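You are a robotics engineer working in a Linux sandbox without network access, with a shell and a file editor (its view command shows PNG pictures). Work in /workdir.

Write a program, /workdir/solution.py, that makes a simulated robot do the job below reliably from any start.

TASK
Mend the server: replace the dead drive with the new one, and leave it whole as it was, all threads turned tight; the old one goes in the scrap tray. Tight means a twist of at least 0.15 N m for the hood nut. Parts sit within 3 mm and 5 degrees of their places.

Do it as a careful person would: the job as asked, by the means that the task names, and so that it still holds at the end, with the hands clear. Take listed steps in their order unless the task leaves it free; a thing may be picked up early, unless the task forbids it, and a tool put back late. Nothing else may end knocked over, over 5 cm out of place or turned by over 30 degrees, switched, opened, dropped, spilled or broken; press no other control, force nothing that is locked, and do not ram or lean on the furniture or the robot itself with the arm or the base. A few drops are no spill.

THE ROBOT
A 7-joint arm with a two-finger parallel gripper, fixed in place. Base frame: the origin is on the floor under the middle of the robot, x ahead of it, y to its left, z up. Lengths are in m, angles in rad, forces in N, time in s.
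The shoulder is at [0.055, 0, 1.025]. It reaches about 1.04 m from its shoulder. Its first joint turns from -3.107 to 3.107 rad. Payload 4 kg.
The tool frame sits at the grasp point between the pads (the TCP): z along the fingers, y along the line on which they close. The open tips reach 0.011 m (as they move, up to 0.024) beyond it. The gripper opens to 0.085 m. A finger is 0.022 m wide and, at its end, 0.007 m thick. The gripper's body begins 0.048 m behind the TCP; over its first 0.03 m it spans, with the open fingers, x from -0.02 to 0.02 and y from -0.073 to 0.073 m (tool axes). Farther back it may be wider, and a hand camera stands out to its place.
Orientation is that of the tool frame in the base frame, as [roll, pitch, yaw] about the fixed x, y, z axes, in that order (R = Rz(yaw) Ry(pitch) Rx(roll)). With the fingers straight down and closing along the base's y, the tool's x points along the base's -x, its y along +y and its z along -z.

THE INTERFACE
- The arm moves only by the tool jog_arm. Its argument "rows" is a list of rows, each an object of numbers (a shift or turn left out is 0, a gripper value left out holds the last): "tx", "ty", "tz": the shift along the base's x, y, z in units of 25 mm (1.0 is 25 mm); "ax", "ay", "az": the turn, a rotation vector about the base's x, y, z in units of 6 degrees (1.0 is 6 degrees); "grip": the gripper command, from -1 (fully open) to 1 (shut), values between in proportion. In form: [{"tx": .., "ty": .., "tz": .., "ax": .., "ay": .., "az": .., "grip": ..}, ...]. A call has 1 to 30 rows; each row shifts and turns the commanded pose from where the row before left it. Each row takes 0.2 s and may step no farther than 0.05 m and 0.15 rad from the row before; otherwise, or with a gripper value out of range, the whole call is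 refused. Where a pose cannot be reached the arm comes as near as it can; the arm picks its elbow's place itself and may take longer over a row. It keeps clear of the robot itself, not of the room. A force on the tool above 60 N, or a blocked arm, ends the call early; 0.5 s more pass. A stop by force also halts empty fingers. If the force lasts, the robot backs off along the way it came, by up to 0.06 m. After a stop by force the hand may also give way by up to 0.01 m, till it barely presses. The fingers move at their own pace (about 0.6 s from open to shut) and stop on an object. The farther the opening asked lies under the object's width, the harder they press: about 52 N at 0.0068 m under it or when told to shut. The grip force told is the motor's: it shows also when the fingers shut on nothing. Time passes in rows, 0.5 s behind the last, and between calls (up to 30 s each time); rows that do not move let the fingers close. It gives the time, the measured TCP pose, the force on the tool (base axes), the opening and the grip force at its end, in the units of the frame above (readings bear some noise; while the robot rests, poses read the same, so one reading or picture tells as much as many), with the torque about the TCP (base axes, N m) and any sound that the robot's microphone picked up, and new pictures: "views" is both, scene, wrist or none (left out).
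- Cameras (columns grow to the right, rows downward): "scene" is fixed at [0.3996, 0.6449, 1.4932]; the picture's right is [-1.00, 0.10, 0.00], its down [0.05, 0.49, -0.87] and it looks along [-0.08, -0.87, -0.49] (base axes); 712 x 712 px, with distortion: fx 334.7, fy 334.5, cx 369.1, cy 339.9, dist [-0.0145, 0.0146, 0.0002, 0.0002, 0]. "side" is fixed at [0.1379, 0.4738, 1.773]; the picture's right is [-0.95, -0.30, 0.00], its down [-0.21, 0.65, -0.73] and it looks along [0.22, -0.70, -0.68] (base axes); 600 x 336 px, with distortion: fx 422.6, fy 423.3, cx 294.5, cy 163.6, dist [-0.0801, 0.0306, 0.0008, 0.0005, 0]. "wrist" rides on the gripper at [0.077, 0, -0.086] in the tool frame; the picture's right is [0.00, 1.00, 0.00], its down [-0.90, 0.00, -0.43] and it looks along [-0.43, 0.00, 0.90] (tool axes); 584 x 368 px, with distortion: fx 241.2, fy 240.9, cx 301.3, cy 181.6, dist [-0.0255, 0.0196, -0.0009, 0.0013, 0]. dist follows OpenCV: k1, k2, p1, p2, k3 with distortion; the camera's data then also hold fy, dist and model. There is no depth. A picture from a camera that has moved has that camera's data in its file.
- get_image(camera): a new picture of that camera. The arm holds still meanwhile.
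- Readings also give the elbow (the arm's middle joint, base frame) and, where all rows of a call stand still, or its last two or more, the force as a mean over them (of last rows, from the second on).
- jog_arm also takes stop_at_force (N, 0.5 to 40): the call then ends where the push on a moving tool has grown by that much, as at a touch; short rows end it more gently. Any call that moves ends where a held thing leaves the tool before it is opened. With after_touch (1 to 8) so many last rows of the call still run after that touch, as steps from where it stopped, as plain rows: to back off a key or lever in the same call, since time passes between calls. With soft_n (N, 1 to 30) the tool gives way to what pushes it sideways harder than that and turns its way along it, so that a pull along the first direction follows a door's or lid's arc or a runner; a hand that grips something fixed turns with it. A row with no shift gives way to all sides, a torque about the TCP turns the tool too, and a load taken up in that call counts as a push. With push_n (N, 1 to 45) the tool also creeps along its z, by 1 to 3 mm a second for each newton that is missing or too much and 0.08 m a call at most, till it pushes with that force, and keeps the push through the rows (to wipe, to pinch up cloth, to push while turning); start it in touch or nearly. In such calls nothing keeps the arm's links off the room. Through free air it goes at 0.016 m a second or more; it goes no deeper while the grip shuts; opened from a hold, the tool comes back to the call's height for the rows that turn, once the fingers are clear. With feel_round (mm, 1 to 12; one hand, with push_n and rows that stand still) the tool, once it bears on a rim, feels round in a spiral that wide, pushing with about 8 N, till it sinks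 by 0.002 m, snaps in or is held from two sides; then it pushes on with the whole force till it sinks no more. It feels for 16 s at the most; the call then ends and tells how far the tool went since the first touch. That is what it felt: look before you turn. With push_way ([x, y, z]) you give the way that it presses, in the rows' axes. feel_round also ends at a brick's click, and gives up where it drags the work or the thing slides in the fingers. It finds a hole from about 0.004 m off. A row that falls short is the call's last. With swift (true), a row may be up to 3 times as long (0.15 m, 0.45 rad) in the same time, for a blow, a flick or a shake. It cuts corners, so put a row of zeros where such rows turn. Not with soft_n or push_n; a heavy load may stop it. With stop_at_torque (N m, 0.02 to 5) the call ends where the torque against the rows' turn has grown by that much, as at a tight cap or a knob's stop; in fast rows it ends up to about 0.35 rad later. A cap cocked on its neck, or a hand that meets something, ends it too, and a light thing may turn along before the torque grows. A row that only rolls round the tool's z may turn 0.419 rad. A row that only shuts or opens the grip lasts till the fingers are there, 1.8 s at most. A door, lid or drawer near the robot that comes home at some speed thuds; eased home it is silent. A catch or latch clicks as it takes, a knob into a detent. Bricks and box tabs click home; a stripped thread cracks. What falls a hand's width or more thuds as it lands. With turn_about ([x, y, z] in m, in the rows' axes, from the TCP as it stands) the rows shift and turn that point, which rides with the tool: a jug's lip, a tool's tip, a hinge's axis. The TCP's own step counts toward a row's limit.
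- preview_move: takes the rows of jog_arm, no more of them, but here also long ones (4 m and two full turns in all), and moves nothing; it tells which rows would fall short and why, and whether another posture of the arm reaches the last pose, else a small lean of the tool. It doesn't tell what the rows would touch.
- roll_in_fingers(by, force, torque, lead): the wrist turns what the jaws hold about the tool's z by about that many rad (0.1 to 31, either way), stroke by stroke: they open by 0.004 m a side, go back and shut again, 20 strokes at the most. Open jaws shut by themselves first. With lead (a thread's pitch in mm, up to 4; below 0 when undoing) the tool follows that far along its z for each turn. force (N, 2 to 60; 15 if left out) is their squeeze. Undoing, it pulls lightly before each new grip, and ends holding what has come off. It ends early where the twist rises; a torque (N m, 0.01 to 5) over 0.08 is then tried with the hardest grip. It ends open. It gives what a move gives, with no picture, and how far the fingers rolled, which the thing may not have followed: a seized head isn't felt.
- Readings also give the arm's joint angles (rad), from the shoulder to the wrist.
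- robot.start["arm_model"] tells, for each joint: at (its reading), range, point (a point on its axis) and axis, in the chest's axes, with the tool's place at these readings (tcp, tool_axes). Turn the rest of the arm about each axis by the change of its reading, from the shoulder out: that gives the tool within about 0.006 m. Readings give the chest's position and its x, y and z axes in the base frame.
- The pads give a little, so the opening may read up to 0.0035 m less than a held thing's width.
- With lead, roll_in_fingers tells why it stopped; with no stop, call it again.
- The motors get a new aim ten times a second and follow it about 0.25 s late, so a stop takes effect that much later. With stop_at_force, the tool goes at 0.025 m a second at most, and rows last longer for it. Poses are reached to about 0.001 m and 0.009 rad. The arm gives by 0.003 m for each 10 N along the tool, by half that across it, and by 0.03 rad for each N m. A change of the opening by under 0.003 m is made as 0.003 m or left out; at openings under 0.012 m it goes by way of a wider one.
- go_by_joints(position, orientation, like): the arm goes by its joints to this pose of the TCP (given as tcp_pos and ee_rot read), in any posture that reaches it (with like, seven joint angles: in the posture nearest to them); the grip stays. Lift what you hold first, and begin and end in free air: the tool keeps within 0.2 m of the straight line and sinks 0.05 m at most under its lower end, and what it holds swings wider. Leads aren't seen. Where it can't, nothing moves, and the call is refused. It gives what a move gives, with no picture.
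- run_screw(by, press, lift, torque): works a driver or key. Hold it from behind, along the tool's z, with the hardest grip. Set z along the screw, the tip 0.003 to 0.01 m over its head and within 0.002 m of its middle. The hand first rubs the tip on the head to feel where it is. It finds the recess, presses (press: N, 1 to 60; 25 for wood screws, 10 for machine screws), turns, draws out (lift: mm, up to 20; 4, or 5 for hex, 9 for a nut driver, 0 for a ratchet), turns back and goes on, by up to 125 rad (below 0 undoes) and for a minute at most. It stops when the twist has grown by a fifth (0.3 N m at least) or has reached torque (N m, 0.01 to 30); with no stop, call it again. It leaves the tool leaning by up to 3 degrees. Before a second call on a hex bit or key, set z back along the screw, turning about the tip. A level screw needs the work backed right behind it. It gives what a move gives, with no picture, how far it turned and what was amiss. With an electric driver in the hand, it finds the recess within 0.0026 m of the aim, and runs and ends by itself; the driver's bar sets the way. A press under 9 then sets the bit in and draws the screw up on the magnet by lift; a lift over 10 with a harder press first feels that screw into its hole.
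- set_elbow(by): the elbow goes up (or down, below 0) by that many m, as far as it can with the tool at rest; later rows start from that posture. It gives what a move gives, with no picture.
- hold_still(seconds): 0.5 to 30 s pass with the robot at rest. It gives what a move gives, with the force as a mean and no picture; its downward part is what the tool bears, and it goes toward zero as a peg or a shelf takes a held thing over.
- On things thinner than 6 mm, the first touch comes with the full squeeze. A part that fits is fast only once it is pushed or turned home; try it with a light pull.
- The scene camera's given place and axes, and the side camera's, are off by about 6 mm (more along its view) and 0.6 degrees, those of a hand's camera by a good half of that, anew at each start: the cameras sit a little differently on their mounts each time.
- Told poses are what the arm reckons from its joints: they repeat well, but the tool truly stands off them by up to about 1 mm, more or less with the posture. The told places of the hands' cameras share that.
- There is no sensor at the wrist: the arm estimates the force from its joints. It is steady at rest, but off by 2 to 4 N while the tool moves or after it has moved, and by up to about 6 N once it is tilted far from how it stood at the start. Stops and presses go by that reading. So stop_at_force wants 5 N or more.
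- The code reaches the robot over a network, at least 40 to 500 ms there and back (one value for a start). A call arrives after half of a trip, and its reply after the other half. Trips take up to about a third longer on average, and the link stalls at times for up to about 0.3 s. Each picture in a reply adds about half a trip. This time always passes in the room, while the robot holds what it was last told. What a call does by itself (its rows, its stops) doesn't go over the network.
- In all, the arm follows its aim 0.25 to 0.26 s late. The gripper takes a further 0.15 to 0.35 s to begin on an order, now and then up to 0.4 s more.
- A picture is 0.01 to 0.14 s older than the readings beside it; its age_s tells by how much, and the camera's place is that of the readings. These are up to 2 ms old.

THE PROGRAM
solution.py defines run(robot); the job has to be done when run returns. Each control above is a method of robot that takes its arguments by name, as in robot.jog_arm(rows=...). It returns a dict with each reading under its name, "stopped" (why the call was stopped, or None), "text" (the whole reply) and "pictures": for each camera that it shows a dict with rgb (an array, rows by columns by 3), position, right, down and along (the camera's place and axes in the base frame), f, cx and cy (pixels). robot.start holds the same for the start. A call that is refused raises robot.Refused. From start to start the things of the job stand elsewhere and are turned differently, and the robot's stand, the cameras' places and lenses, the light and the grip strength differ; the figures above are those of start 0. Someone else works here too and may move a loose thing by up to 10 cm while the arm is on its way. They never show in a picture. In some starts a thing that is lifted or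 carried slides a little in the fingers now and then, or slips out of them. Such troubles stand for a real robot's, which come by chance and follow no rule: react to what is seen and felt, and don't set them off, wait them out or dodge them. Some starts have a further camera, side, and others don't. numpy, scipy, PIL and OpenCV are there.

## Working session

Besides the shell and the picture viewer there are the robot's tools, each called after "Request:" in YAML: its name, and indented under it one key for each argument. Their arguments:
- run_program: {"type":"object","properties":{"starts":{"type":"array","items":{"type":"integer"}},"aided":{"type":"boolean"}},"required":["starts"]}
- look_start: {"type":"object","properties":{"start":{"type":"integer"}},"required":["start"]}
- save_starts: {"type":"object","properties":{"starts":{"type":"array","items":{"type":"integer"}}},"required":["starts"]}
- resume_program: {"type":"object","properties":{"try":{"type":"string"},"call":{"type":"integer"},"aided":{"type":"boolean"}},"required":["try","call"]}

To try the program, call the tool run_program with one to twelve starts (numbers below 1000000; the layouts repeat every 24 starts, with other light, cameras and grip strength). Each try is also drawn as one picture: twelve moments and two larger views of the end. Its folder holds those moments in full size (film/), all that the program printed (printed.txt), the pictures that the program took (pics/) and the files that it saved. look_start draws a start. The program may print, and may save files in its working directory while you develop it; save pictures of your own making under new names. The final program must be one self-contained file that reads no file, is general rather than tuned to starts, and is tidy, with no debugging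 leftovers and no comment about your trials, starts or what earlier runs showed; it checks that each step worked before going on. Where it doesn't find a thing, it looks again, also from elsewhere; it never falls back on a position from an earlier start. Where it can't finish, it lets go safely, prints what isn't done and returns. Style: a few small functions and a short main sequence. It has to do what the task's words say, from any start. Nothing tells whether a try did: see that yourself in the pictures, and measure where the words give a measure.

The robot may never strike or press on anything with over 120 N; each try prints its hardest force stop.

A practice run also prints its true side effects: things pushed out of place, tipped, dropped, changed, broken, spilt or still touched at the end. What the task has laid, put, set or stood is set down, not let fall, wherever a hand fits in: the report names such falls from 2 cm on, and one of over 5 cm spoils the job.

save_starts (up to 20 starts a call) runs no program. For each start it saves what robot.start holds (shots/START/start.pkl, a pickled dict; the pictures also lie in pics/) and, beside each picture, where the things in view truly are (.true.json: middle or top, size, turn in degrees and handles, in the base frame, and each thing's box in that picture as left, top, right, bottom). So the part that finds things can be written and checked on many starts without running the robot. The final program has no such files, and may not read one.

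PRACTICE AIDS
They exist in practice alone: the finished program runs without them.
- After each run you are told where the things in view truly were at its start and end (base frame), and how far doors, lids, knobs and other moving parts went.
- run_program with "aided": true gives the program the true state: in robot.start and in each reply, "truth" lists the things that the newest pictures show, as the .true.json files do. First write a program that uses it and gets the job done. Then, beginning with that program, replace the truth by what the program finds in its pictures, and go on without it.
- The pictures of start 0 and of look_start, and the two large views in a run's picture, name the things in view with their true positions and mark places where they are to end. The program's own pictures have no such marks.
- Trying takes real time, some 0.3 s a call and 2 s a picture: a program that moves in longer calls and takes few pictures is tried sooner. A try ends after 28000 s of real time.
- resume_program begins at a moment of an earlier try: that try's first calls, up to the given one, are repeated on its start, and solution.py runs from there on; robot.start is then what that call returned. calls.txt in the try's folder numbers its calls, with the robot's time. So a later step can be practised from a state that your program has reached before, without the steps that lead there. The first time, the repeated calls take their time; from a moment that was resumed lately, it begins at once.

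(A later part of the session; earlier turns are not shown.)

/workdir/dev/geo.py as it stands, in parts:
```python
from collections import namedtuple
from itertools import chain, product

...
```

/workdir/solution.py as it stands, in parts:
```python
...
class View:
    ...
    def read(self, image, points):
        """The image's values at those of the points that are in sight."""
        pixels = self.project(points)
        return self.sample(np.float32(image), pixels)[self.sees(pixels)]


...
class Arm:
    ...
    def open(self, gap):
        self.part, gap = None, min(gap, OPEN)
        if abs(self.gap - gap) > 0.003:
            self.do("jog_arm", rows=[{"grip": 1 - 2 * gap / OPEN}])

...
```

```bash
    def seat(self, pose, over, slack):
        """Put the held part home; where it lands on an edge, try a little to each side."""
        self.go(self.arm.placing(shifted(pose, z=over)))
        self.check_load()
        around = [(r * np.cos(a), r * np.sin(a), 0) for r in (0.0012, 0.0024) for a in np.arange(6) * np.pi / 3]
        for count, offset in enumerate([(0, 0, 0)] * 2 + around):
            high = self.lower(pose @ frame(offset), over)
            if high < slack:
                return
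            self.arm.move(shifted(self.arm.aim, z=0.006))
            if count % 4 == 0:
                self.check_load()
            over = self.arm.held[2, 3] - pose[2, 3]
        raise Setback(f"the {self.arm.part.name} doesn't go home")

    def let_go(self):
        """Open the fingers and draw them back."""
        self.places[self.arm.part.name] = self.arm.held
        self.arm.open(self.arm.width + PLAY)
        self.arm.move(backed(self.arm.aim, 0.04), 0.008)

    def park(self, near):
        """Set the held part down on bare bench, close to the pose `near` and turned like it."""
        part = self.arm.part
        for _ in range(4):
            spot = self.free_spot(level(near[:3, 3], yaw_of(near)), part.shape, part.room)
            self.go(self.arm.placing(shifted(spot, z=HEADROOM)))
            self.map.check(self.arm.look(), spot, part.shape)
            if self.map.room(apply(spot, ground_plan(part.shape))).min() > part.room / 3:
                break
        self.check_load()
        self.go(self.arm.placing(shifted(spot, z=0.02)))
        if self.lower(spot, 0.02) > 0.008:
            self.map.bare &= ~self.map.under(spot, part.shape)
            raise Setback(f"the place for the {part.name} is taken")
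        self.let_go()

    def free_hand(self):
        """Put down what the hand holds: on a bare spot or, failing that, on what is under it."""
        try:
            if self.arm.part:
                self.lift(HEADROOM)
                self.park(self.arm.held)
        except Setback:
            if self.arm.part:
                self.arm.touch(0.3, pace=0.004)
                self.let_go()


# ---------------------------------------------------------------- the job

NUT_GRIP, HANDLE_GRIP, DRIVE_GRIP = 0.0255, HOOD_HEIGHT + 0.0255, 0.093  # the TCP's height over the part's foot


def both_ways(place):
    return [hand(place, heading) for heading in (0, np.pi)]


class Job(Handler):
    """The steps of the job. Each begins by looking how things stand, so it can be taken again after a setback."""

    def __init__(self, robot):
        super().__init__(robot)
        self.home = self.bay = None

    # ---- the server as a whole

    def within_reach(self, server):
        places = [(x, 0, HOOD_TOP + 0.06) for x in STUDS] + [(x, 0, HEADROOM + 0.095) for x in BAYS]
        return all(self.arm.reaches(server @ hand(place)) for place in places)

    def carry_server(self, target):
        """Take the shut server by the ends of its handle, just off the bench, to another place.

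        The hand leans far, since the arm can't lift that weight with its wrist stretched out over it.
        """
        grip = hand((0, -0.01, HOOD_TOP + 0.0245), np.pi / 2, 0.9)
        self.take(SERVER, self.server, SERVER_EDGES, grip, HANDLE_LENGTH)
        try:
            self.arm.move(shifted(self.arm.aim, z=0.015), 0.002)
            self.arm.glide(shifted(self.arm.aim, *(target[:2, 3] - self.arm.held[:2, 3])), 0.002, 25)
        finally:
            if self.arm.part:
                self.arm.move(shifted(self.arm.aim, z=-0.018), 0.001)
                self.let_go()
        self.server = target
        self.find_server()

    def bring_server_near(self):
        self.find_server()
        if self.within_reach(self.server):
            return
        self.home = self.server if self.home is None else self.home
        self.map_bench()
        self.map.bare |= self.map.under(self.server, SERVER_SHAPE, 0.015)
        spots = self.map.spots(self.server, SERVER_SHAPE, SERVER.room)
        target = next((spot for spot in spots if self.within_reach(spot @ frame((0, 0.012, 0)))), None)
        if target is None:
            raise Setback("there is no room for the server within reach")
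        self.carry_server(target)
        if not self.within_reach(self.server):
            raise Setback("the server is still out of reach")

    def put_server_back(self):
        self.find_server()
        if self.home is not None and apart(self.server, self.home) > 0.01:
            self.carry_server(self.home)
            if apart(self.server, self.home) > 0.01:
                raise Setback("the server isn't back in its place")

    # ---- the nuts

    def over_stud(self, stud):
        """Line the fingers up over a stud. Gives the grip of a nut that is home there."""
        if not self.arm.part:
            self.arm.open(2 * NUT_RADIUS + PLAY)
        grip = hand((stud, 0, HOOD_TOP + NUT_GRIP), np.pi / 2)
        self.server = self.line_up(self.server, SERVER_EDGES, grip, 0.035)
        return self.server @ grip

    def nut_height(self, stud):
        """How high a nut stands over the hood on this stud; None if there is none."""
        view, seat = self.arm.look(), self.server @ frame((stud, 0, HOOD_TOP))
        beside = np.vstack([edge((-0.01, y, 0), (0.01, y, 0)) for y in (-0.027, 0.017)])
        on_nut, on_hood = (np.median(view.read(view.grey, apply(seat, points[:, :3])))
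                           for points in (circle(0.008, NUT_HEIGHT / 2), beside))
        if on_nut > 0.53 * on_hood:
            return None
        nut, _ = best(fit_edges([view], nut_edges(eye_in(view, seat)), shifted(seat, z=z),
                                (0.001, 0.0003, 0.003, 0, 0, 0), (4, 3, 2)) for z in (0, 0.003, 0.006, 0.009))
        return nut[2, 3] - seat[2, 3]

    def turn_nut(self, grip, **roll):
        """Roll the nut between the fingers, which are first set straight on its stud."""
        self.arm.move(hand(grip[:3, 3], yaw_of(self.arm.aim)))
        stopped = self.arm.do("roll_in_fingers", **roll)
        if "on nothing" in stopped:
            self.arm.open(2 * NUT_RADIUS + PLAY)
            raise Setback("the nut has left its stud")
        return stopped

    def take_nut_off(self, stud):
        self.find_server()
        self.map_bench()
        self.map.bare &= ~self.map.under(self.free_spot(self.server, HOOD_SHAPE, HOOD.room), HOOD_SHAPE)
        grip = self.over_stud(stud)
        if self.nut_height(stud) is None:
            return
        self.arm.glide(grip, 0.003, 8)
        for _ in range(7):
            if "come off" in self.turn_nut(grip, by=-12.0, lead=-NUT_PITCH, force=25):
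                break
            grip[2, 3] = self.arm.tool[2, 3]
        else:
            raise Setback("the nut doesn't come off")
        self.arm.grasp(NUT, self.arm.tool @ np.linalg.inv(hand((0, 0, NUT_GRIP))), 2 * NUT_RADIUS)
        self.lift(HEADROOM, 8)
        near = self.server @ frame((2 * stud, -0.12, 0))
        self.park(level(near[:3, 3], self.arm.bearing(near)))

    def fetch_nut(self):
        self.map_bench()
        nut = self.find_nut()
        grip = self.roomiest(nut, NUT_GRIP)
        self.take(NUT, nut, nut_edges(apply(backed(grip, 0.035), self.arm.eye)), grip, 2 * NUT_RADIUS)
        self.arm.load = frame(self.arm.load[:3, 3] * (1, 0, 1)) @ DOWN
        self.lift(0.02)

    def put_nut_on(self, stud):
        self.find_server()
        grip = self.over_stud(stud)
        if self.nut_height(stud) is None:
            self.fetch_nut()
            grip = self.over_stud(stud)
            self.seat(self.server @ level((stud, 0, HOOD_TOP + 0.005), np.pi / 2), 0.03, 0.0025)
            self.arm.part, start = None, self.arm.tool
        else:
            self.arm.glide(grip, 0.003, 8)
            start = grip
        for torque in [0.25] * 6 + [0.18] * 2:
            if "torque asked" in self.turn_nut(start, by=12.0, lead=NUT_PITCH, force=15, torque=torque):
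                break
            start = grip
        else:
            raise Setback("the nut doesn't get tight")
        self.over_stud(stud)
        height = self.nut_height(stud)
        if height is None or height > 0.0035:
            raise Setback("the nut isn't down on the hood")

    # ---- the hood

    def stands_at(self, pose, height):
        return tilt_of(pose) < 0.03 and abs(pose[2, 3] - self.bench - height) < 0.005

    def take_hood(self, hood):
        grip = self.handier(both_ways((0, 0, HANDLE_GRIP)), hood, self.server)
        self.take(HOOD, hood, HOOD_EDGES, grip, HANDLE_WIDTH)

    def take_hood_off(self):
        self.map_bench()
        hood = self.find_hood()
        if not self.stands_at(hood, 0):
            self.take_hood(hood)
            self.lift(HEADROOM, 12)
            self.park(self.server)

    def put_hood_on(self):
        if self.stands_at(self.find_hood(), CASE_HEIGHT):
            return
        self.find_case()
        grip = self.handier(both_ways((0, 0, CASE_HEIGHT + HANDLE_GRIP)), self.server)
        self.server = self.line_up(self.server, CASE_EDGES, grip, 0.04)
        self.take_hood(self.find_hood())
        self.lift(0.02)
        self.seat(shifted(self.server, z=CASE_HEIGHT), HEADROOM - CASE_HEIGHT, 0.002)
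        self.let_go()
        if not self.stands_at(self.find_hood(), CASE_HEIGHT):
            raise Setback("the hood isn't on the case")

    # ---- the drives

    def bay_with(self, colour):
        """Find the case, and tell which bay has a drive of this colour, if any."""
        self.find_case()
        view = self.look_from(self.above(self.server))
        shoulders = np.array(list(product((-0.003, 0, 0.003), (-0.031, -0.027, 0.027, 0.031), [BAY_FLOOR + DRIVE_BODY])))
        shares = [view.read(colour(view), apply(self.server, shoulders + (x, 0, 0))).sum() / len(shoulders) for x in BAYS]
        return BAYS[np.argmax(shares)] if max(shares) > 0.3 else None

    def bay_pose(self):
        return self.server @ frame((self.bay, 0, BAY_FLOOR))

    def scrap_dead_drive(self):
        self.map_bench()
        self.find_tray()
        bay = self.bay_with(is_red)
        if bay is None:
            raise Setback("no dead drive is to be seen")
        self.bay = bay
        grip = self.handier(both_ways((bay, 0, BAY_FLOOR + DRIVE_GRIP)), self.server)
        self.server = self.take(DEAD_DRIVE, self.server, CASE_EDGES, grip, DRIVE_WIDTH, 0.06)
        self.arm.load = self.arm.load @ frame((bay, 0, BAY_FLOOR))
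        self.unplug()
        self.lift(HEADROOM)
        self.lay_in_tray()

    def unplug(self):
        """Pull the held drive off its plug. With its elbow lower the arm pulls harder."""
        start = self.arm.aim
        for _ in range(3):
            self.arm.move(shifted(start, z=0.03), 0.001)
            if self.arm.tool[2, 3] > start[2, 3] + 0.015:
                return
            self.arm.move(start)
            self.arm.do("set_elbow", by=-0.08)
        self.let_go()
        raise Setback("the drive doesn't come off its plug")

    def lay_in_tray(self):
        """Lay the held drive flat: set its foot down at a slant, then let it swing down between the pads."""
        arm, tray = self.arm, self.find_tray()
        quarter = min(range(4), key=lambda each: abs(wrap(yaw_of(tray) + each * np.pi / 2 - arm.bearing(tray))))
        foot = tray @ level((0, 0, TRAY_FLOOR + DRIVE_THICKNESS / 2), quarter * np.pi / 2) @ frame((0.055, 0, 0))

        def tool(slant, lean):
            return foot @ hand((-DRIVE_GRIP * np.sin(slant), 0, DRIVE_GRIP * np.cos(slant)), 0, lean)

        self.go(shifted(tool(0.9, 0.9), z=0.02))
        if not arm.touch(0.035):
            raise Setback("the tray's floor was not felt")
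        for slant in np.linspace(1.0, 1.4, 5):
            if arm.move(tool(slant, 0.9 - 0.7 * (slant - 0.9)), 0.002, stop_at_force=20):
                break
        self.let_go()

    def take_new_drive(self):
        """Take the standing drive by its head. Tells whether the grip is the straight one that fitting needs."""
        drive = self.find_new_drive()
        grips = [hand((0, 0, DRIVE_GRIP), quarter * np.pi / 2, lean) for lean in np.arange(0, 0.8, 0.15)
                 for quarter in ((0, 2, 1, 3) if lean else (0, 2))]
        grips.sort(key=lambda grip: round(tilt_of(grip @ DOWN), 2) + 0.01 * self.arm.spin(drive @ grip))
        for grip in grips:
            tool = drive @ grip
            if self.arm.spin(tool) < 2.4 and all(map(self.arm.reaches, (backed(tool, 0.06), shifted(tool, z=0.04)))):
                width = DRIVE_WIDTH if abs(grip[1, 1]) > 0.5 else DRIVE_THICKNESS
                self.take(NEW_DRIVE, drive, DRIVE_EDGES, grip, width, 0.06)
                self.lift(0.04)
                return tilt_of(grip @ DOWN) < 0.05
        raise Setback("the new drive is out of reach")

    def fit_new_drive(self):
        if self.bay_with(lambda view: is_green(view, self.tint)) == self.bay:
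            return
        self.map_bench()
        while not self.take_new_drive():
            self.park(self.arm.held)
        self.find_case()
        self.seat(self.bay_pose(), HEADROOM - BAY_FLOOR, 0.006)
        self.let_go()

    def press_drive_home(self):
        """Press on the drive's tab with the shut finger tips till its plug snaps."""
        arm = self.arm
        self.find_case()
        grip = self.handier(both_ways((self.bay, 0, BAY_FLOOR + DRIVE_HEIGHT + tip_reach(0))), self.server)
        self.server = self.line_up(self.server, CASE_EDGES, grip, 0.02)
        arm.open(0)
        arm.sounds, start = "", arm.aim
        arm.touch(0.028)
        while "snap" not in arm.sounds and arm.aim[2, 3] > start[2, 3] - 0.06 and arm.reading["ft_force"][2] < 50:
            arm.move(shifted(arm.aim, z=-0.003))
        arm.move(start)
        if "snap" not in arm.sounds:
            raise Setback("the new drive didn't snap in")


def attempt(job, step, tries=4):
    """Take a step, again after a setback. Gives the last setback if it can't be done."""
    for _ in range(tries):
        try:
            return step()
        except Setback as setback:
            last = setback
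        try:
            job.free_hand()
        except Setback as setback:
            last = setback
    return last


def run(robot):
    job = Job(robot)
    steps = [("find the server", job.survey),
             ("feel the bench", job.feel_bench),
             ("check the hand's camera", job.calibrate),
             ("bring the server within reach", job.bring_server_near),
             ("take the first nut off", lambda: job.take_nut_off(STUDS[0])),
             ("take the second nut off", lambda: job.take_nut_off(STUDS[1])),
             ("take the hood off", job.take_hood_off),
             ("put the dead drive in the scrap tray", job.scrap_dead_drive),
             ("fit the new drive", job.fit_new_drive),
             ("press the new drive home", job.press_drive_home),
             ("put the hood on", job.put_hood_on),
             ("screw the first nut tight", lambda: job.put_nut_on(STUDS[0])),
             ("screw the second nut tight", lambda: job.put_nut_on(STUDS[1])),
             ("put the server back in its place", job.put_server_back)]
    for count, (name, step) in enumerate(steps):
        setback = attempt(job, step)
        if setback:
            print(f"Could not {name}: {setback}. Not done: {', '.join(name for name, _ in steps[count:])}.")
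            return
    print("The server is mended.")
EOF
cat > /tmp/fix3.py <<'EOF'
exec(open('/workdir/dev/ed.py').read())
sub('parts','CASE_HEIGHT, HOOD_HEIGHT, HANDLE_HEIGHT, POST_TOP, STUD_TOP = 0.083, 0.049, 0.018, 0.129, 0.142','CASE_HEIGHT, HOOD_HEIGHT, POST_TOP = 0.083, 0.049, 0.129\nHANDLE_LENGTH, HANDLE_WIDTH, HANDLE_HEIGHT = 0.044, 0.014, 0.018')
sub('parts','def spot_cases','''def spot_servers(view):
    """Hoods at any height that stand out from a coloured ground, as their likenesses on the leaflet don't."""
    for hood, share in chain(*(spot_hoods(view, z, 0.03) for z in np.arange(0.62, 0.95, 0.025))):
        ground, top = tint_round(view, hood, (0.12, 0.15, 0.2)), tint_round(view, shifted(hood, z=HOOD_HEIGHT), (0.035,))
        if share > 0.7 and np.linalg.norm(ground - top) > 0.08:
            yield hood, share


def spot_cases''')
sub('wrap','''        if "tcp_pos" in r:''','''        if "tcp_pos" in r:''',0)
sub('wrap','''        return "(" + ",".join(map(_fmt, x[:6])) + ")"''','''        return x.name if hasattr(x, "name") else "(" + ",".join(map(_fmt, x[:3])) + ")"''')
sub('wrap','"amid_bench"}','"amid_bench", "stands_at", "find_part", "turn_nut"}')
sub('wrap','''        except Setback as e:
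            _say("!", name, e)
''','''        except Setback as e:
            if not getattr(e, "said", 0):
                _say("!", name, e)
                print(f"#{_STATE['n']} {name}: {e}")
            e.said = 1
''')
EOF
python3 /tmp/fix3.py && dev/build.sh dev && python3 -m pyflakes solution.py 2>&1 | head
```

```text
1425 /workdir/solution.py
python3.13: No module named pyflakes
```

```bash
cd /workdir && sed -i 's/^from itertools import chain, product/from itertools import chain, product/' dev/geo.py && python3 - <<'EOF'
import ast,builtins
src=open('/workdir/solution.py').read(); t=ast.parse(src)
names={n.id for n in ast.walk(t) if isinstance(n,ast.Name) and isinstance(n.ctx,ast.Load)}
defs={n.id for n in ast.walk(t) if isinstance(n,ast.Name) and isinstance(n.ctx,ast.Store)}|{n.name for n in ast.walk(t) if isinstance(n,(ast.FunctionDef,ast.ClassDef))}|{a.arg for n in ast.walk(t) if isinstance(n,ast.arguments) for a in n.args+([n.vararg] if n.vararg else [])+([n.kwarg] if n.kwarg else [])}|{(a.asname or a.name) for n in ast.walk(t) if isinstance(n,(ast.Import,ast.ImportFrom)) for a in n.names}|{n.name for n in ast.walk(t) if isinstance(n,ast.ExceptHandler)}
print('undefined',names-defs-set(dir(builtins)))
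EOF
cat > dev/lint.py <<'EOF'
import ast,builtins,re
src=open('/workdir/solution.py').read().split('# ======== development')[0]; t=ast.parse(src)
names={n.id for n in ast.walk(t) if isinstance(n,ast.Name) and isinstance(n.ctx,ast.Load)}
stores={n.id for n in ast.walk(t) if isinstance(n,ast.Name) and isinstance(n.ctx,ast.Store)}
funcs={n.name for n in ast.walk(t) if isinstance(n,(ast.FunctionDef,ast.ClassDef))}
imports={(a.asname or a.name) for n in ast.walk(t) if isinstance(n,(ast.Import,ast.ImportFrom)) for a in n.names}
defs=stores|funcs|imports|{a.arg for n in ast.walk(t) if isinstance(n,ast.arguments) for a in n.args+([n.vararg] if n.vararg else [])+([n.kwarg] if n.kwarg else [])}|{n.name for n in ast.walk(t) if isinstance(n,ast.ExceptHandler)}
attrs={n.attr for n in ast.walk(t) if isinstance(n,ast.Attribute) and isinstance(n.ctx,ast.Load)}
sattrs={n.attr for n in ast.walk(t) if isinstance(n,ast.Attribute) and isinstance(n.ctx,ast.Store)}
print('undefined',names-defs-set(dir(builtins)))
print('unused',(stores|funcs|imports|sattrs)-names-attrs-{'run','__init__','_'})
print('attr?',{a for a in re.findall(r'(?:self|arm|job|view|map)\.(\w+)',src)}-funcs-sattrs-stores)
print('long',[i+1 for i,l in enumerate(src.split('\n')) if len(l)>120], len(src.split('\n')))
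EOF
python3 dev/lint.py
```

```text
undefined set()
undefined set()
unused set()
attr? set()
long [317, 386, 1140, 1141] 1269
```

Request:
run_program:
  starts: [36,37,38,39,40,41,42,43,44,45,46,47]
  aided: true

```text
start 36: the program ran to its end; ended at 1733 s after 627 calls; force stops 0; side effects: none; picture: runs/021_start36/film.png
truly, at the start (base frame, m): server case middle [0.424, -0.591, 0.811], turned -116.0 degrees; server hood middle [0.424, -0.591, 0.856], turned -116.0 degrees; new drive middle [0.212, -0.707, 0.801], turned -135.0 degrees; hood nut middle [0.452, -0.534, 0.878], turned -116.0 degrees; hood nut middle [0.396, -0.649, 0.878], turned -116.0 degrees; scrap tray top [0.537, -0.396, 0.744], turned -135.0 degrees
truly, at the end (base frame, m): server case middle [0.424, -0.594, 0.811], turned -116.0 degrees; server hood middle [0.425, -0.594, 0.856], turned -116.0 degrees; new drive middle [0.419, -0.604, 0.81], turned -116.0 degrees; hood nut middle [0.453, -0.536, 0.878], turned 177.0 degrees; hood nut middle [0.396, -0.651, 0.878], turned -30.0 degrees; dead drive middle [0.53, -0.386, 0.751], turned 130.0 degrees; scrap tray top [0.537, -0.396, 0.744], turned -135.0 degrees; server leaflet middle [0.637, -0.692, 0.873], turned -140.0 degrees; scrap tray middle [0.537, -0.396, 0.757], turned -135.0 degrees; spare drive tray middle [0.212, -0.707, 0.752], turned -135.0 degrees
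#124 park: the place for the nut is taken
#134 park: the nut slipped out of the fingers
#448 line_up: a part is no longer where it was seen
#604 carry_server: the server slipped out of the fingers
The server is mended.

start 37: the program ran to its end; ended at 2490 s after 480 calls; force stops 0; side effects: none; picture: runs/021_start37/film.png
truly, at the start (base frame, m): server case middle [0.09, -0.632, 0.811], turned -168.0 degrees; server hood middle [0.09, -0.632, 0.856], turned -168.0 degrees; new drive middle [-0.15, -0.55, 0.801], turned 180.0 degrees; hood nut middle [0.153, -0.619, 0.878], turned -168.0 degrees; hood nut middle [0.028, -0.646, 0.878], turned -168.0 degrees; scrap tray top [0.3, -0.56, 0.744], turned 180.0 degrees; scrap tray middle [0.3, -0.56, 0.757], turned 180.0 degrees
truly, at the end (base frame, m): server case middle [0.09, -0.633, 0.811], turned -168.0 degrees; server hood middle [0.09, -0.633, 0.856], turned -169.0 degrees; new drive middle [0.078, -0.635, 0.81], turned -168.0 degrees; hood nut middle [0.126, -0.454, 0.746], turned -172.0 degrees; hood nut middle [0.152, -0.619, 0.878], turned 137.0 degrees; dead drive middle [0.298, -0.548, 0.751], turned 95.0 degrees; scrap tray top [0.3, -0.56, 0.744], turned -180.0 degrees; scrap tray middle [0.3, -0.56, 0.757], turned -180.0 degrees; server leaflet middle [0.107, -0.853, 0.873], turned -174.0 degrees; spare drive tray middle [-0.15, -0.55, 0.752], turned -180.0 degrees
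#130 park: the nut slipped out of the fingers
#364 line_up: a part is no longer where it was seen
#426 put_nut_on: the nut doesn't get tight
#453 put_nut_on: the nut doesn't get tight
#480 put_nut_on: the nut doesn't get tight
Could not screw the first nut tight: the nut doesn't get tight. Not done: screw the first nut tight, screw the second nut tight, put the server back in its place.

start 38: the program ran to its end; ended at 1314 s after 456 calls; force stops 0; side effects: none; picture: runs/021_start38/film.png
truly, at the start (base frame, m): server case middle [0.421, 0.535, 0.811], turned 0.0 degrees; server hood middle [0.421, 0.535, 0.856], turned 0.0 degrees; new drive middle [0.631, 0.556, 0.801], turned 0.0 degrees; hood nut middle [0.357, 0.535, 0.878], turned 0.0 degrees; hood nut middle [0.485, 0.535, 0.878], turned 0.0 degrees; scrap tray top [0.181, 0.564, 0.744], turned 0.0 degrees
truly, at the end (base frame, m): server case middle [0.42, 0.522, 0.811], turned 0.0 degrees; server hood middle [0.445, 0.4, 0.774], turned 0.0 degrees; server drive middle [0.384, 0.522, 0.81], turned 0.0 degrees; server drive middle [0.408, 0.522, 0.81], turned 0.0 degrees; server drive middle [0.456, 0.522, 0.81], turned 0.0 degrees; new drive middle [-0.005, 0.414, 0.747], turned -180.0 degrees; hood nut middle [0.231, 0.417, 0.746], turned -31.0 degrees; hood nut middle [0.57, 0.38, 0.746], turned -49.0 degrees; dead drive middle [0.179, 0.553, 0.751], turned -95.0 degrees; scrap tray top [0.181, 0.564, 0.744], turned 0.0 degrees
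#122 park: the place for the nut is taken
#360 find: the new drive is not to be seen
#393 find: the new drive is not to be seen
#426 find: the new drive is not to be seen
#456 find: the new drive is not to be seen
Could not fit the new drive: the new drive is not to be seen. Not done: fit the new drive, press the new drive home, put the hood on, screw the first nut tight, screw the second nut tight, put the server back in its place.

start 39: the program ran to its end; ended at 400 s after 299 calls; force stops 0; side effects: none; picture: runs/021_start39/film.png
truly, at the start (base frame, m): server case middle [0.405, -0.576, 0.811], turned -139.0 degrees; server hood middle [0.405, -0.576, 0.856], turned -139.0 degrees; new drive middle [0.177, -0.672, 0.801], turned -135.0 degrees; hood nut middle [0.453, -0.534, 0.878], turned -139.0 degrees; hood nut middle [0.356, -0.618, 0.878], turned -139.0 degrees; scrap tray top [0.502, -0.361, 0.744], turned -135.0 degrees; scrap tray middle [0.502, -0.361, 0.757], turned -135.0 degrees; server leaflet middle [0.545, -0.685, 0.873], turned -136.0 degrees
truly, at the end (base frame, m): server case middle [0.405, -0.576, 0.811], turned -139.0 degrees; server hood middle [0.405, -0.576, 0.856], turned -139.0 degrees; new drive middle [0.177, -0.672, 0.801], turned -135.0 degrees; hood nut middle [0.453, -0.534, 0.878], turned -139.0 degrees; hood nut middle [0.356, -0.618, 0.878], turned -139.0 degrees; scrap tray top [0.502, -0.361, 0.744], turned -135.0 degrees; server leaflet middle [0.545, -0.685, 0.873], turned -136.0 degrees; spare drive tray middle [0.177, -0.672, 0.752], turned -135.0 degrees; scrap tray middle [0.502, -0.361, 0.757], turned -135.0 degrees
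#63 find: the server is not to be seen
#97 find: the server is not to be seen
#179 find: the server is not to be seen
#219 find: the server is not to be seen
#259 find: the server is not to be seen
#299 find: the server is not to be seen
Could not bring the server within reach: the server is not to be seen. Not done: bring the server within reach, take the first nut off, take the second nut off, take the hood off, put the dead drive in the scrap tray, fit the new drive, press the new drive home, put the hood on, screw the first nut tight, screw the second nut tight, put the server back in its place.

start 40: the program ran to its end; ended at 1784 s after 542 calls; force stops 0; side effects: none; picture: runs/021_start40/film.png
truly, at the start (base frame, m): server case middle [0.433, -0.554, 0.811], turned -129.0 degrees; server hood middle [0.433, -0.554, 0.856], turned -129.0 degrees; new drive middle [0.259, -0.661, 0.801], turned -135.0 degrees; hood nut middle [0.473, -0.504, 0.878], turned -129.0 degrees; hood nut middle [0.393, -0.604, 0.878], turned -129.0 degrees; scrap tray top [0.584, -0.35, 0.744], turned -135.0 degrees; spare drive tray middle [0.259, -0.661, 0.752], turned -135.0 degrees
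truly, at the end (base frame, m): server case middle [0.434, -0.558, 0.811], turned -129.0 degrees; server hood middle [0.434, -0.558, 0.856], turned -129.0 degrees; new drive middle [0.426, -0.567, 0.81], turned -129.0 degrees; hood nut middle [0.473, -0.508, 0.878], turned -78.0 degrees; hood nut middle [0.394, -0.608, 0.878], turned 141.0 degrees; dead drive middle [0.576, -0.34, 0.751], turned 134.0 degrees; scrap tray top [0.584, -0.35, 0.744], turned -135.0 degrees; spare drive tray middle [0.26, -0.661, 0.752], turned -135.0 degrees; server leaflet middle [0.603, -0.739, 0.873], turned -124.0 degrees; scrap tray middle [0.584, -0.35, 0.757], turned -135.0 degrees
The server is mended.

start 41: the program ran to its end; ended at 1613 s after 524 calls; force stops 0; side effects: none; picture: runs/021_start41/film.png
truly, at the start (base frame, m): server case middle [0.214, -0.568, 0.811], turned 153.0 degrees; server hood middle [0.214, -0.568, 0.856], turned 153.0 degrees; new drive middle [0.0, -0.5, 0.801], turned 180.0 degrees; hood nut middle [0.271, -0.596, 0.878], turned 153.0 degrees; hood nut middle [0.157, -0.539, 0.878], turned 153.0 degrees; scrap tray top [0.45, -0.51, 0.744], turned 180.0 degrees; spare drive tray middle [0.0, -0.5, 0.752], turned 180.0 degrees
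truly, at the end (base frame, m): server case middle [0.214, -0.568, 0.811], turned 154.0 degrees; server hood middle [0.214, -0.568, 0.856], turned 153.0 degrees; new drive middle [0.203, -0.562, 0.81], turned 154.0 degrees; hood nut middle [0.156, -0.539, 0.878], turned 33.0 degrees; hood nut middle [0.271, -0.596, 0.878], turned -36.0 degrees; dead drive middle [0.45, -0.498, 0.751], turned -89.0 degrees; scrap tray top [0.45, -0.51, 0.744], turned -180.0 degrees; spare drive tray middle [0.0, -0.5, 0.752], turned 180.0 degrees; server leaflet middle [0.187, -0.814, 0.873], turned 175.0 degrees; scrap tray middle [0.45, -0.51, 0.757], turned -180.0 degrees
The server is mended.

start 42: the program ran to its end; ended at 1889 s after 576 calls; force stops 0; side effects: none; picture: runs/021_start42/film.png
truly, at the start (base frame, m): server case middle [0.201, -0.573, 0.811], turned 162.0 degrees; server hood middle [0.201, -0.573, 0.856], turned 162.0 degrees; new drive middle [0.0, -0.5, 0.801], turned 180.0 degrees; hood nut middle [0.262, -0.593, 0.878], turned 162.0 degrees; hood nut middle [0.14, -0.554, 0.878], turned 162.0 degrees; scrap tray top [0.45, -0.51, 0.744], turned 180.0 degrees
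truly, at the end (base frame, m): server case middle [0.201, -0.573, 0.811], turned 162.0 degrees; server hood middle [0.2, -0.573, 0.856], turned 162.0 degrees; new drive middle [0.19, -0.57, 0.81], turned 162.0 degrees; hood nut middle [0.14, -0.553, 0.878], turned 27.0 degrees; hood nut middle [0.262, -0.593, 0.879], turned -37.0 degrees; dead drive middle [0.449, -0.497, 0.751], turned -88.0 degrees; scrap tray top [0.45, -0.51, 0.744], turned -180.0 degrees; spare drive tray middle [0.0, -0.5, 0.752], turned -180.0 degrees; server leaflet middle [0.231, -0.804, 0.873], turned 173.0 degrees; scrap tray middle [0.45, -0.51, 0.757], turned -180.0 degrees
#164 lift: the hood slipped out of the fingers
#326 line_up: a part is no longer where it was seen
#553 put_nut_on: the nut isn't down on the hood
The server is mended.

start 43: the program ran to its end; ended at 1665 s after 542 calls; force stops 0; side effects: none; picture: runs/021_start43/film.png
truly, at the start (base frame, m): server case middle [0.233, -0.558, 0.811], turned -178.0 degrees; server hood middle [0.233, -0.558, 0.856], turned -178.0 degrees; new drive middle [0.0, -0.5, 0.801], turned 180.0 degrees; hood nut middle [0.297, -0.555, 0.878], turned -178.0 degrees; hood nut middle [0.169, -0.56, 0.878], turned -178.0 degrees; scrap tray top [0.45, -0.51, 0.744], turned 180.0 degrees; spare drive tray middle [0.0, -0.5, 0.752], turned 180.0 degrees
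truly, at the end (base frame, m): server case middle [0.233, -0.558, 0.811], turned -178.0 degrees; server hood middle [0.234, -0.557, 0.856], turned -177.0 degrees; new drive middle [0.221, -0.558, 0.81], turned -178.0 degrees; hood nut middle [0.169, -0.56, 0.878], turned 3.0 degrees; hood nut middle [0.297, -0.555, 0.878], turned -10.0 degrees; dead drive middle [0.45, -0.497, 0.751], turned -90.0 degrees; scrap tray top [0.45, -0.51, 0.744], turned -180.0 degrees; server leaflet middle [0.138, -0.784, 0.873], turned 180.0 degrees; spare drive tray middle [0.0, -0.5, 0.752], turned 180.0 degrees; scrap tray middle [0.45, -0.51, 0.757], turned -180.0 degrees
#451 line_up: a part is no longer where it was seen
The server is mended.

start 44: the program ran to its end; ended at 1674 s after 485 calls; force stops 0; side effects: none; picture: runs/021_start44/film.png
truly, at the start (base frame, m): server case middle [0.186, -0.554, 0.811], turned -168.0 degrees; server hood middle [0.186, -0.554, 0.856], turned -168.0 degrees; new drive middle [0.0, -0.5, 0.801], turned 180.0 degrees; hood nut middle [0.249, -0.54, 0.878], turned -168.0 degrees; hood nut middle [0.124, -0.568, 0.878], turned -168.0 degrees; scrap tray top [0.45, -0.51, 0.744], turned 180.0 degrees
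truly, at the end (base frame, m): server case middle [0.186, -0.554, 0.811], turned -168.0 degrees; server hood middle [0.186, -0.554, 0.856], turned -168.0 degrees; new drive middle [0.175, -0.557, 0.81], turned -168.0 degrees; hood nut middle [0.249, -0.54, 0.878], turned -57.0 degrees; hood nut middle [0.124, -0.568, 0.878], turned 133.0 degrees; dead drive middle [0.452, -0.498, 0.751], turned 85.0 degrees; scrap tray top [0.45, -0.51, 0.744], turned -180.0 degrees; spare drive tray middle [0.0, -0.499, 0.752], turned -180.0 degrees; server leaflet middle [0.311, -0.803, 0.873], turned -163.0 degrees; scrap tray middle [0.45, -0.51, 0.757], turned -180.0 degrees
The server is mended.

start 45: the program ran to its end; ended at 878 s after 312 calls; force stops 0; side effects: none; picture: runs/021_start45/film.png
truly, at the start (base frame, m): server case middle [0.568, -0.486, 0.811], turned -133.0 degrees; server hood middle [0.568, -0.486, 0.856], turned -133.0 degrees; new drive middle [0.353, -0.636, 0.801], turned -135.0 degrees; hood nut middle [0.612, -0.439, 0.878], turned -133.0 degrees; hood nut middle [0.524, -0.532, 0.878], turned -133.0 degrees; scrap tray top [0.679, -0.325, 0.744], turned -135.0 degrees
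truly, at the end (base frame, m): server case middle [0.533, -0.455, 0.811], turned -133.0 degrees; server hood middle [0.41, -0.386, 0.774], turned -133.0 degrees; server drive middle [0.558, -0.429, 0.81], turned -133.0 degrees; server drive middle [0.542, -0.446, 0.81], turned -133.0 degrees; server drive middle [0.509, -0.481, 0.81], turned -133.0 degrees; new drive middle [0.353, -0.636, 0.801], turned -135.0 degrees; hood nut middle [0.525, -0.27, 0.746], turned -121.0 degrees; hood nut middle [0.315, -0.511, 0.746], turned -148.0 degrees; dead drive middle [0.525, -0.464, 0.81], turned -133.0 degrees; scrap tray top [0.679, -0.325, 0.744], turned -135.0 degrees; scrap tray middle [0.679, -0.325, 0.757], turned -135.0 degrees; server leaflet middle [0.697, -0.675, 0.873], turned -148.0 degrees
#231 find: the scrap tray is not to be seen
#258 find: the scrap tray is not to be seen
#285 find: the scrap tray is not to be seen
#312 find: the scrap tray is not to be seen
Could not put the dead drive in the scrap tray: the scrap tray is not to be seen. Not done: put the dead drive in the scrap tray, fit the new drive, press the new drive home, put the hood on, screw the first nut tight, screw the second nut tight, put the server back in its place.

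start 46: the program ran to its end; ended at 1796 s after 543 calls; force stops 0; side effects: none; picture: runs/021_start46/film.png
truly, at the start (base frame, m): server case middle [0.499, -0.495, 0.811], turned -145.0 degrees; server hood middle [0.499, -0.495, 0.856], turned -145.0 degrees; new drive middle [0.325, -0.598, 0.801], turned -134.0 degrees; hood nut middle [0.551, -0.458, 0.878], turned -145.0 degrees; hood nut middle [0.447, -0.532, 0.878], turned -145.0 degrees; scrap tray top [0.646, -0.283, 0.744], turned -134.0 degrees
truly, at the end (base frame, m): server case middle [0.501, -0.496, 0.811], turned -145.0 degrees; server hood middle [0.501, -0.496, 0.856], turned -145.0 degrees; new drive middle [0.491, -0.503, 0.81], turned -145.0 degrees; hood nut middle [0.553, -0.459, 0.878], turned 73.0 degrees; hood nut middle [0.448, -0.533, 0.878], turned 159.0 degrees; dead drive middle [0.638, -0.274, 0.751], turned -46.0 degrees; scrap tray top [0.646, -0.283, 0.744], turned -134.0 degrees; spare drive tray middle [0.324, -0.598, 0.752], turned -134.0 degrees; server leaflet middle [0.607, -0.709, 0.873], turned -127.0 degrees; scrap tray middle [0.646, -0.283, 0.757], turned -134.0 degrees
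The server is mended.

start 47: the program ran to its end; ended at 1726 s after 651 calls; force stops 0; side effects: none; picture: runs/021_start47/film.png
truly, at the start (base frame, m): server case middle [0.475, -0.555, 0.811], turned -137.0 degrees; server hood middle [0.475, -0.555, 0.856], turned -137.0 degrees; new drive middle [0.318, -0.601, 0.801], turned -135.0 degrees; hood nut middle [0.521, -0.511, 0.878], turned -137.0 degrees; hood nut middle [0.428, -0.599, 0.878], turned -137.0 degrees; scrap tray top [0.643, -0.29, 0.744], turned -135.0 degrees; spare drive tray middle [0.318, -0.601, 0.752], turned -135.0 degrees
truly, at the end (base frame, m): server case middle [0.476, -0.559, 0.811], turned -137.0 degrees; server hood middle [0.477, -0.558, 0.856], turned -136.0 degrees; new drive middle [0.468, -0.567, 0.81], turned -137.0 degrees; hood nut middle [0.43, -0.603, 0.878], turned -72.0 degrees; hood nut middle [0.523, -0.515, 0.878], turned -39.0 degrees; dead drive middle [0.635, -0.279, 0.751], turned 130.0 degrees; scrap tray top [0.643, -0.29, 0.744], turned -135.0 degrees; spare drive tray middle [0.318, -0.601, 0.752], turned -135.0 degrees; server leaflet middle [0.687, -0.667, 0.873], turned -149.0 degrees; scrap tray middle [0.643, -0.29, 0.757], turned -135.0 degrees
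#329 find: the open case is not to be seen
The server is mended.
```

```bash
cd /workdir && cat > dev/at.sh <<'EOF'
#!/bin/bash
# at.sh run_start from to [cols]  : log lines between two call numbers
awk -v a="$2" -v b="$3" '{ if (match($0,/^ *#[0-9]+/)) { n=substr($0,RSTART,RLENGTH); gsub(/[ #]/,"",n); n+=0 } if (n>=a && n<=b) print }' /workdir/runs/${1/_/_start}/log.txt | sed -E 's/^ +//; s/ M\[[^]]*\]//; s/ q7 [-0-9.]+//; s/stop_at_force/saf/; s/the commanded pose (is now the measured one|now lies.*got)//; s/: the force on the tool changed by as much as was asked//; s/, /,/g; s/jog_arm //; s/ camera=wrist//' | cut -c1-${4:-200}
EOF
chmod +x dev/at.sh; dev/at.sh 021_36 112 134 | grep -v "^[<>]"; echo; dev/at.sh 021_37 126 130;  dev/at.sh 021_37 405 426 330 | grep roll
```

```text
#112 t383 x5 saf=8 p[0.3807,-0.5068,0.9255] F[-0.3,-0.7,-1.1] gap 0.022 gf 36.0 
TRUTH hood nut1 [0.38,-0.506,0.905] y21.0 t0
#114 t390 x30  p[0.3398,-0.4514,0.926] F[0.6,-0.7,-0.9] gap 0.022 gf 35.6 
TRUTH hood nut1 [0.34,-0.451,0.905] y-66.0 t0
#115 t396 x30  p[0.3,-0.3955,0.9261] F[0.2,-1.9,0.2] gap 0.022 gf 35.7 
TRUTH hood nut1 [0.3,-0.396,0.905] y-153.0 t0
#116 t397 x1 saf=12 p[0.3,-0.3956,0.9261] F[0.2,-1.9,0.1] gap 0.022 gf 36.1 
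#117 get_image 
#118 get_image 
best (<0.3000,-0.3956,0.9245 y-58.4 t0.004>,0.4167)
#120 t398 x1  p[0.3003,-0.3946,0.926] F[0.6,-1.3,0.0] gap 0.022 gf 35.5 
TRUTH hood nut1 [0.3,-0.395,0.905] y-153.0 t0
#121 t405 x29 saf=12 p[0.3002,-0.3959,0.7877] F[-0.1,-0.8,1.7] gap 0.022 gf 35.7 
TRUTH hood nut1 [0.301,-0.396,0.767] y-153.0 t1
#122 t406 x1  p[0.3001,-0.3958,0.7877] F[0.3,-1.6,1.5] gap 0.022 gf 35.9 
#123 t407 x17 saf=6 p[0.2998,-0.395,0.7827] F[-1.6,0.9,0.0] gap 0.022 gf 35.8 stopped in row 5; 
TRUTH hood nut1 [0.3,-0.395,0.762] y-153.0 t1; board tray [0.633,-0.371,0.489] y-135.0 t0
#124 t409 x15 saf=6 p[0.3,-0.3948,0.782] F[-1.7,1.7,-0.3] gap 0.022 gf 35.9 stopped in row 4; 
TRUTH hood nut1 [0.3,-0.395,0.761] y-153.0 t1
! park the place for the nut is taken
#125 t415 x30 saf=15 p[0.3004,-0.3949,0.9016] F[-0.6,-0.3,-0.9] gap 0.022 gf 35.6 
TRUTH hood nut1 [0.301,-0.395,0.881] y-153.0 t0
#126 t417 x6 saf=15 p[0.3004,-0.3952,0.9261] F[0.7,-0.5,-1.3] gap 0.022 gf 35.6 
TRUTH hood nut1 [0.3,-0.395,0.906] y-153.0 t0
TRUTH hood nut1 [0.3,-0.395,0.905] y-153.0 t0
#128 t419 x6  p[0.3551,-0.3548,0.9252] F[-1.0,-1.7,-0.4] gap 0.022 gf 36.2 
TRUTH hood nut1 [0.355,-0.355,0.905] y-153.0 t0
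#129 t420 x1 saf=12 p[0.3548,-0.355,0.9252] F[-1.1,-1.7,-0.3] gap 0.022 gf 35.6 
#130 get_image 
#131 get_image 
best (<0.3548,-0.3550,0.9254 y-58.4 t0.006>,0.5556)
#133 t421 x1  p[0.355,-0.355,0.9255] F[-0.2,-0.5,-0.4] gap 0.022 gf 35.7 
#134 t424 x29 saf=12 p[0.3548,-0.3551,0.8735] F[-1.1,-0.1,0.5] gap 0.0 gf 28.3 heard: thud | stopped in row 11: the held thing left the tool; 
TRUTH hood nut1 [0.355,-0.355,0.747] y-163.0 t0
! park the nut slipped out of the fingers
TRUTH hood nut1 [0.355,-0.355,0.746] y-163.0 t0

#126 t623 hold_still seconds=0.5 p[0.028,-0.646,0.9123] F[-0.5,1.6,-0.5] gap 0.0219 gf 41.2 
> lift 0.1600 8
#127 t624 x4 saf=8 p[0.0278,-0.6465,0.9263] F[0.3,0.8,-1.1] gap 0.0219 gf 41.1 
TRUTH hood nut2 [0.028,-0.647,0.902] y-14.0 t0
> park <-0.0594,-0.5417,0.7406 y-102.4 t0.000>
> free_spot <-0.0594,-0.5417,0.7406 y-102.4 t0.000> [(64,3)] 0.0450
< free_spot <-0.0550,-0.6250,0.7406 y-102.4 t0.000>
#129 t631 x30  p[-0.013,-0.6374,0.9263] F[-0.6,1.0,-0.9] gap 0.0219 gf 40.5 
TRUTH hood nut2 [-0.013,-0.637,0.902] y-100.0 t0
#130 t635 x30  p[-0.0445,-0.629,0.9262] F[-0.5,-1.7,-0.2] gap 0.0 gf 32.7 heard: thud | stopped in row 18: the held thing left the tool; 
TRUTH hood nut2 [-0.049,-0.57,0.746] y159.0 t180
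! park the nut slipped out of the fingers
> free_hand
> take_nut_off 0.0640
> find_server
> find server _ 0.1300 <0.0893,-0.6347,0.7406 y-168.9 t0.000>
#412 t1168 roll_in_fingers by=12.0 lead=0.8 force=15 torque=0.25 p[0.1523,-0.618,0.8989] F[0.2,0.9,-1.9] gap 0.0324 gf 0.1 fingers rolled: 12.008 | strokes: 5
#414 t1226 roll_in_fingers by=12.0 lead=0.8 force=15 torque=0.25 p[0.1534,-0.6185,0.8983] F[0.7,1.5,0.0] gap 0.0324 gf 0.1 fingers rolled: 12.008 | strokes: 5
#416 t1284 roll_in_fingers by=12.0 lead=0.8 force=15 torque=0.25 p[0.1526,-0.6189,0.8966] F[1.3,1.9,0.0] gap 0.0324 gf 0.0 fingers rolled: 12.008 | strokes: 5
#418 t1343 roll_in_fingers by=12.0 lead=0.8 force=15 torque=0.25 p[0.1527,-0.6191,0.8972] F[1.6,1.4,-1.2] gap 0.0324 gf 0.0 fingers rolled: 12.008 | strokes: 6
#420 t1401 roll_in_fingers by=12.0 lead=0.8 force=15 torque=0.25 p[0.1523,-0.6191,0.8986] F[-0.3,1.8,0.2] gap 0.0324 gf 0.1 fingers rolled: 12.008 | strokes: 6
#422 t1450 roll_in_fingers by=12.0 lead=0.8 force=15 torque=0.25 p[0.1525,-0.6194,0.8981] F[-0.8,2.3,-0.4] gap 0.0324 gf 0.0 fingers rolled: 12.008 | strokes: 5
#424 t1508 roll_in_fingers by=12.0 lead=0.8 force=15 torque=0.18 p[0.1525,-0.6192,0.8981] F[0.6,1.5,-0.6] gap 0.0324 gf 0.0 fingers rolled: 12.008 | strokes: 5
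#426 t1566 roll_in_fingers by=12.0 lead=0.8 force=15 torque=0.18 p[0.1525,-0.6199,0.8979] F[-0.3,0.8,0.0] gap 0.0324 gf 0.0 fingers rolled: 12.008 | strokes: 5
```

```bash
cd /workdir && dev/at.sh 021_37 385 415 230 | grep -v "^[<>]\|get_image\|^best"; dev/at.sh 021_37 416 480 | grep "TRUTH.*nut" | cut -c1-120 | head -20
```

```text
#386 t1072 x10  p[0.0833,-0.4796,1.1712] F[1.4,0.2,1.1] gap 0.0852 gf 0.1 
#389 t1076 x9  p[0.1198,-0.4143,0.9568] F[2.3,1.6,-1.7] gap 0.0852 gf 0.1 
#391 t1078 grip=0.12  p[0.1198,-0.4148,0.9578] F[2.2,1.6,-1.7] gap 0.0375 gf 0.0 
#393 t1085 x28  p[-0.0492,-0.5711,0.9247] F[1.1,3.6,-1.4] gap 0.0375 gf 0.1 
#394 t1090 x25 saf=12 p[-0.049,-0.5713,0.8023] F[-1.6,1.2,-0.4] gap 0.0375 gf 0.1 
fit (<-0.0483,-0.5714,0.7406 y0.0 t0.000>,0.5000) 
#396 t1092 x1  p[-0.049,-0.5711,0.8025] F[-1.3,1.8,-1.5] gap 0.0375 gf 0.0 
#397 t1095 x12 saf=8 p[-0.0481,-0.5713,0.767] F[0.9,1.2,-1.3] gap 0.0375 gf 0.1 
#398 t1096 grip=1.00  p[-0.0481,-0.5713,0.7671] F[0.9,1.1,-1.1] gap 0.0216 gf 40.9 
TRUTH hood nut2 [-0.049,-0.571,0.747] y160.0 t180
#399 t1097 hold_still seconds=0.5 p[-0.0481,-0.5713,0.7671] F[1.0,1.1,-1.0] gap 0.0216 gf 40.8 
#400 t1099 x6 saf=15 p[-0.0477,-0.5718,0.7873] F[1.2,0.9,-1.4] gap 0.0216 gf 40.4 
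TRUTH hood nut2 [-0.049,-0.571,0.767] y160.0 t180
#402 t1106 x30  p[0.0555,-0.6053,0.9302] F[1.2,0.5,0.1] gap 0.0216 gf 41.3 
TRUTH hood nut2 [0.055,-0.604,0.909] y118.0 t180
#403 t1111 x19  p[0.1518,-0.6191,0.9331] F[-0.6,2.9,-1.4] gap 0.0216 gf 40.9 
TRUTH hood nut2 [0.152,-0.617,0.913] y82.0 t180
TRUTH hood nut2 [0.151,-0.617,0.913] y82.0 t180
fit (<0.0891,-0.6334,0.7406 y-167.6 t0.000>,0.9231) 
#405 t1112 x1  p[0.1516,-0.6192,0.9333] F[-0.6,2.9,-1.4] gap 0.0216 gf 40.1 
#407 t1113 x1  p[0.152,-0.6201,0.9342] F[-0.3,2.5,-1.1] gap 0.0216 gf 40.5 
TRUTH hood nut2 [0.152,-0.618,0.914] y82.0 t180
#409 t1114 x1  p[0.152,-0.62,0.9343] F[-0.3,2.5,-1.2] gap 0.0216 gf 40.6 
#410 t1120 x22 saf=6 p[0.1525,-0.6199,0.8989] F[1.2,1.6,0.5] gap 0.0216 gf 41.0 stopped in row 22; 
TRUTH server hood [0.089,-0.633,0.856] y-168.0 t0; hood nut2 [0.152,-0.618,0.878] y82.0 t180
#411 t1121 x1  p[0.1525,-0.6199,0.8989] F[1.1,2.1,0.0] gap 0.0216 gf 40.7 
TRUTH hood nut2 [0.152,-0.618,0.879] y82.0 t180
#412 t1168 roll_in_fingers by=12.0 lead=0.8 force=15 torque=0.25 p[0.1523,-0.618,0.8989] F[0.2,0.9,-1.9] gap 0.0324 gf 0.1 fingers rolled: 12.008 | strokes: 5
TRUTH hood nut2 [0.153,-0.618,0.878] y120.0 t180
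#413 t1169 x1  p[0.1516,-0.6193,0.8976] F[0.2,0.9,-1.1] gap 0.0324 gf 0.0 
#414 t1226 roll_in_fingers by=12.0 lead=0.8 force=15 torque=0.25 p[0.1534,-0.6185,0.8983] F[0.7,1.5,0.0] gap 0.0324 gf 0.1 fingers rolled: 12.008 | strokes: 5
TRUTH server hood [0.09,-0.633,0.856] y-168.0 t0; hood nut2 [0.153,-0.618,0.878] y154.0 t180
#415 t1227 x1  p[0.1515,-0.6202,0.8971] F[0.1,2.1,0.2] gap 0.0324 gf 0.1 
TRUTH hood nut2 [0.153,-0.618,0.878] y-173.0 t180
TRUTH hood nut2 [0.153,-0.618,0.878] y-143.0 t180
TRUTH hood nut2 [0.152,-0.619,0.878] y-104.0 t180
TRUTH server hood [0.09,-0.633,0.856] y-169.0 t0; hood nut2 [0.152,-0.619,0.878] y-74.0 t180
TRUTH hood nut2 [0.153,-0.619,0.878] y-49.0 t180
TRUTH server hood [0.09,-0.633,0.856] y-168.0 t0; hood nut2 [0.152,-0.619,0.878] y-15.0 t180
TRUTH server hood [0.09,-0.633,0.856] y-169.0 t0; hood nut2 [0.152,-0.619,0.878] y21.0 t180
TRUTH hood nut2 [0.152,-0.618,0.878] y61.0 t180
TRUTH hood nut2 [0.153,-0.619,0.878] y93.0 t180
TRUTH hood nut2 [0.153,-0.619,0.878] y125.0 t180
TRUTH hood nut2 [0.153,-0.619,0.878] y156.0 t180
TRUTH hood nut2 [0.153,-0.619,0.878] y-173.0 t180
TRUTH hood nut2 [0.153,-0.619,0.878] y-141.0 t180
TRUTH hood nut2 [0.153,-0.62,0.878] y-107.0 t180
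TRUTH hood nut2 [0.153,-0.619,0.878] y-76.0 t180
TRUTH hood nut2 [0.153,-0.619,0.878] y-50.0 t180
TRUTH hood nut2 [0.152,-0.62,0.878] y-16.0 t180
TRUTH hood nut2 [0.153,-0.619,0.878] y9.0 t180
TRUTH hood nut2 [0.152,-0.62,0.878] y37.0 t180
TRUTH hood nut2 [0.152,-0.619,0.878] y69.0 t180
```

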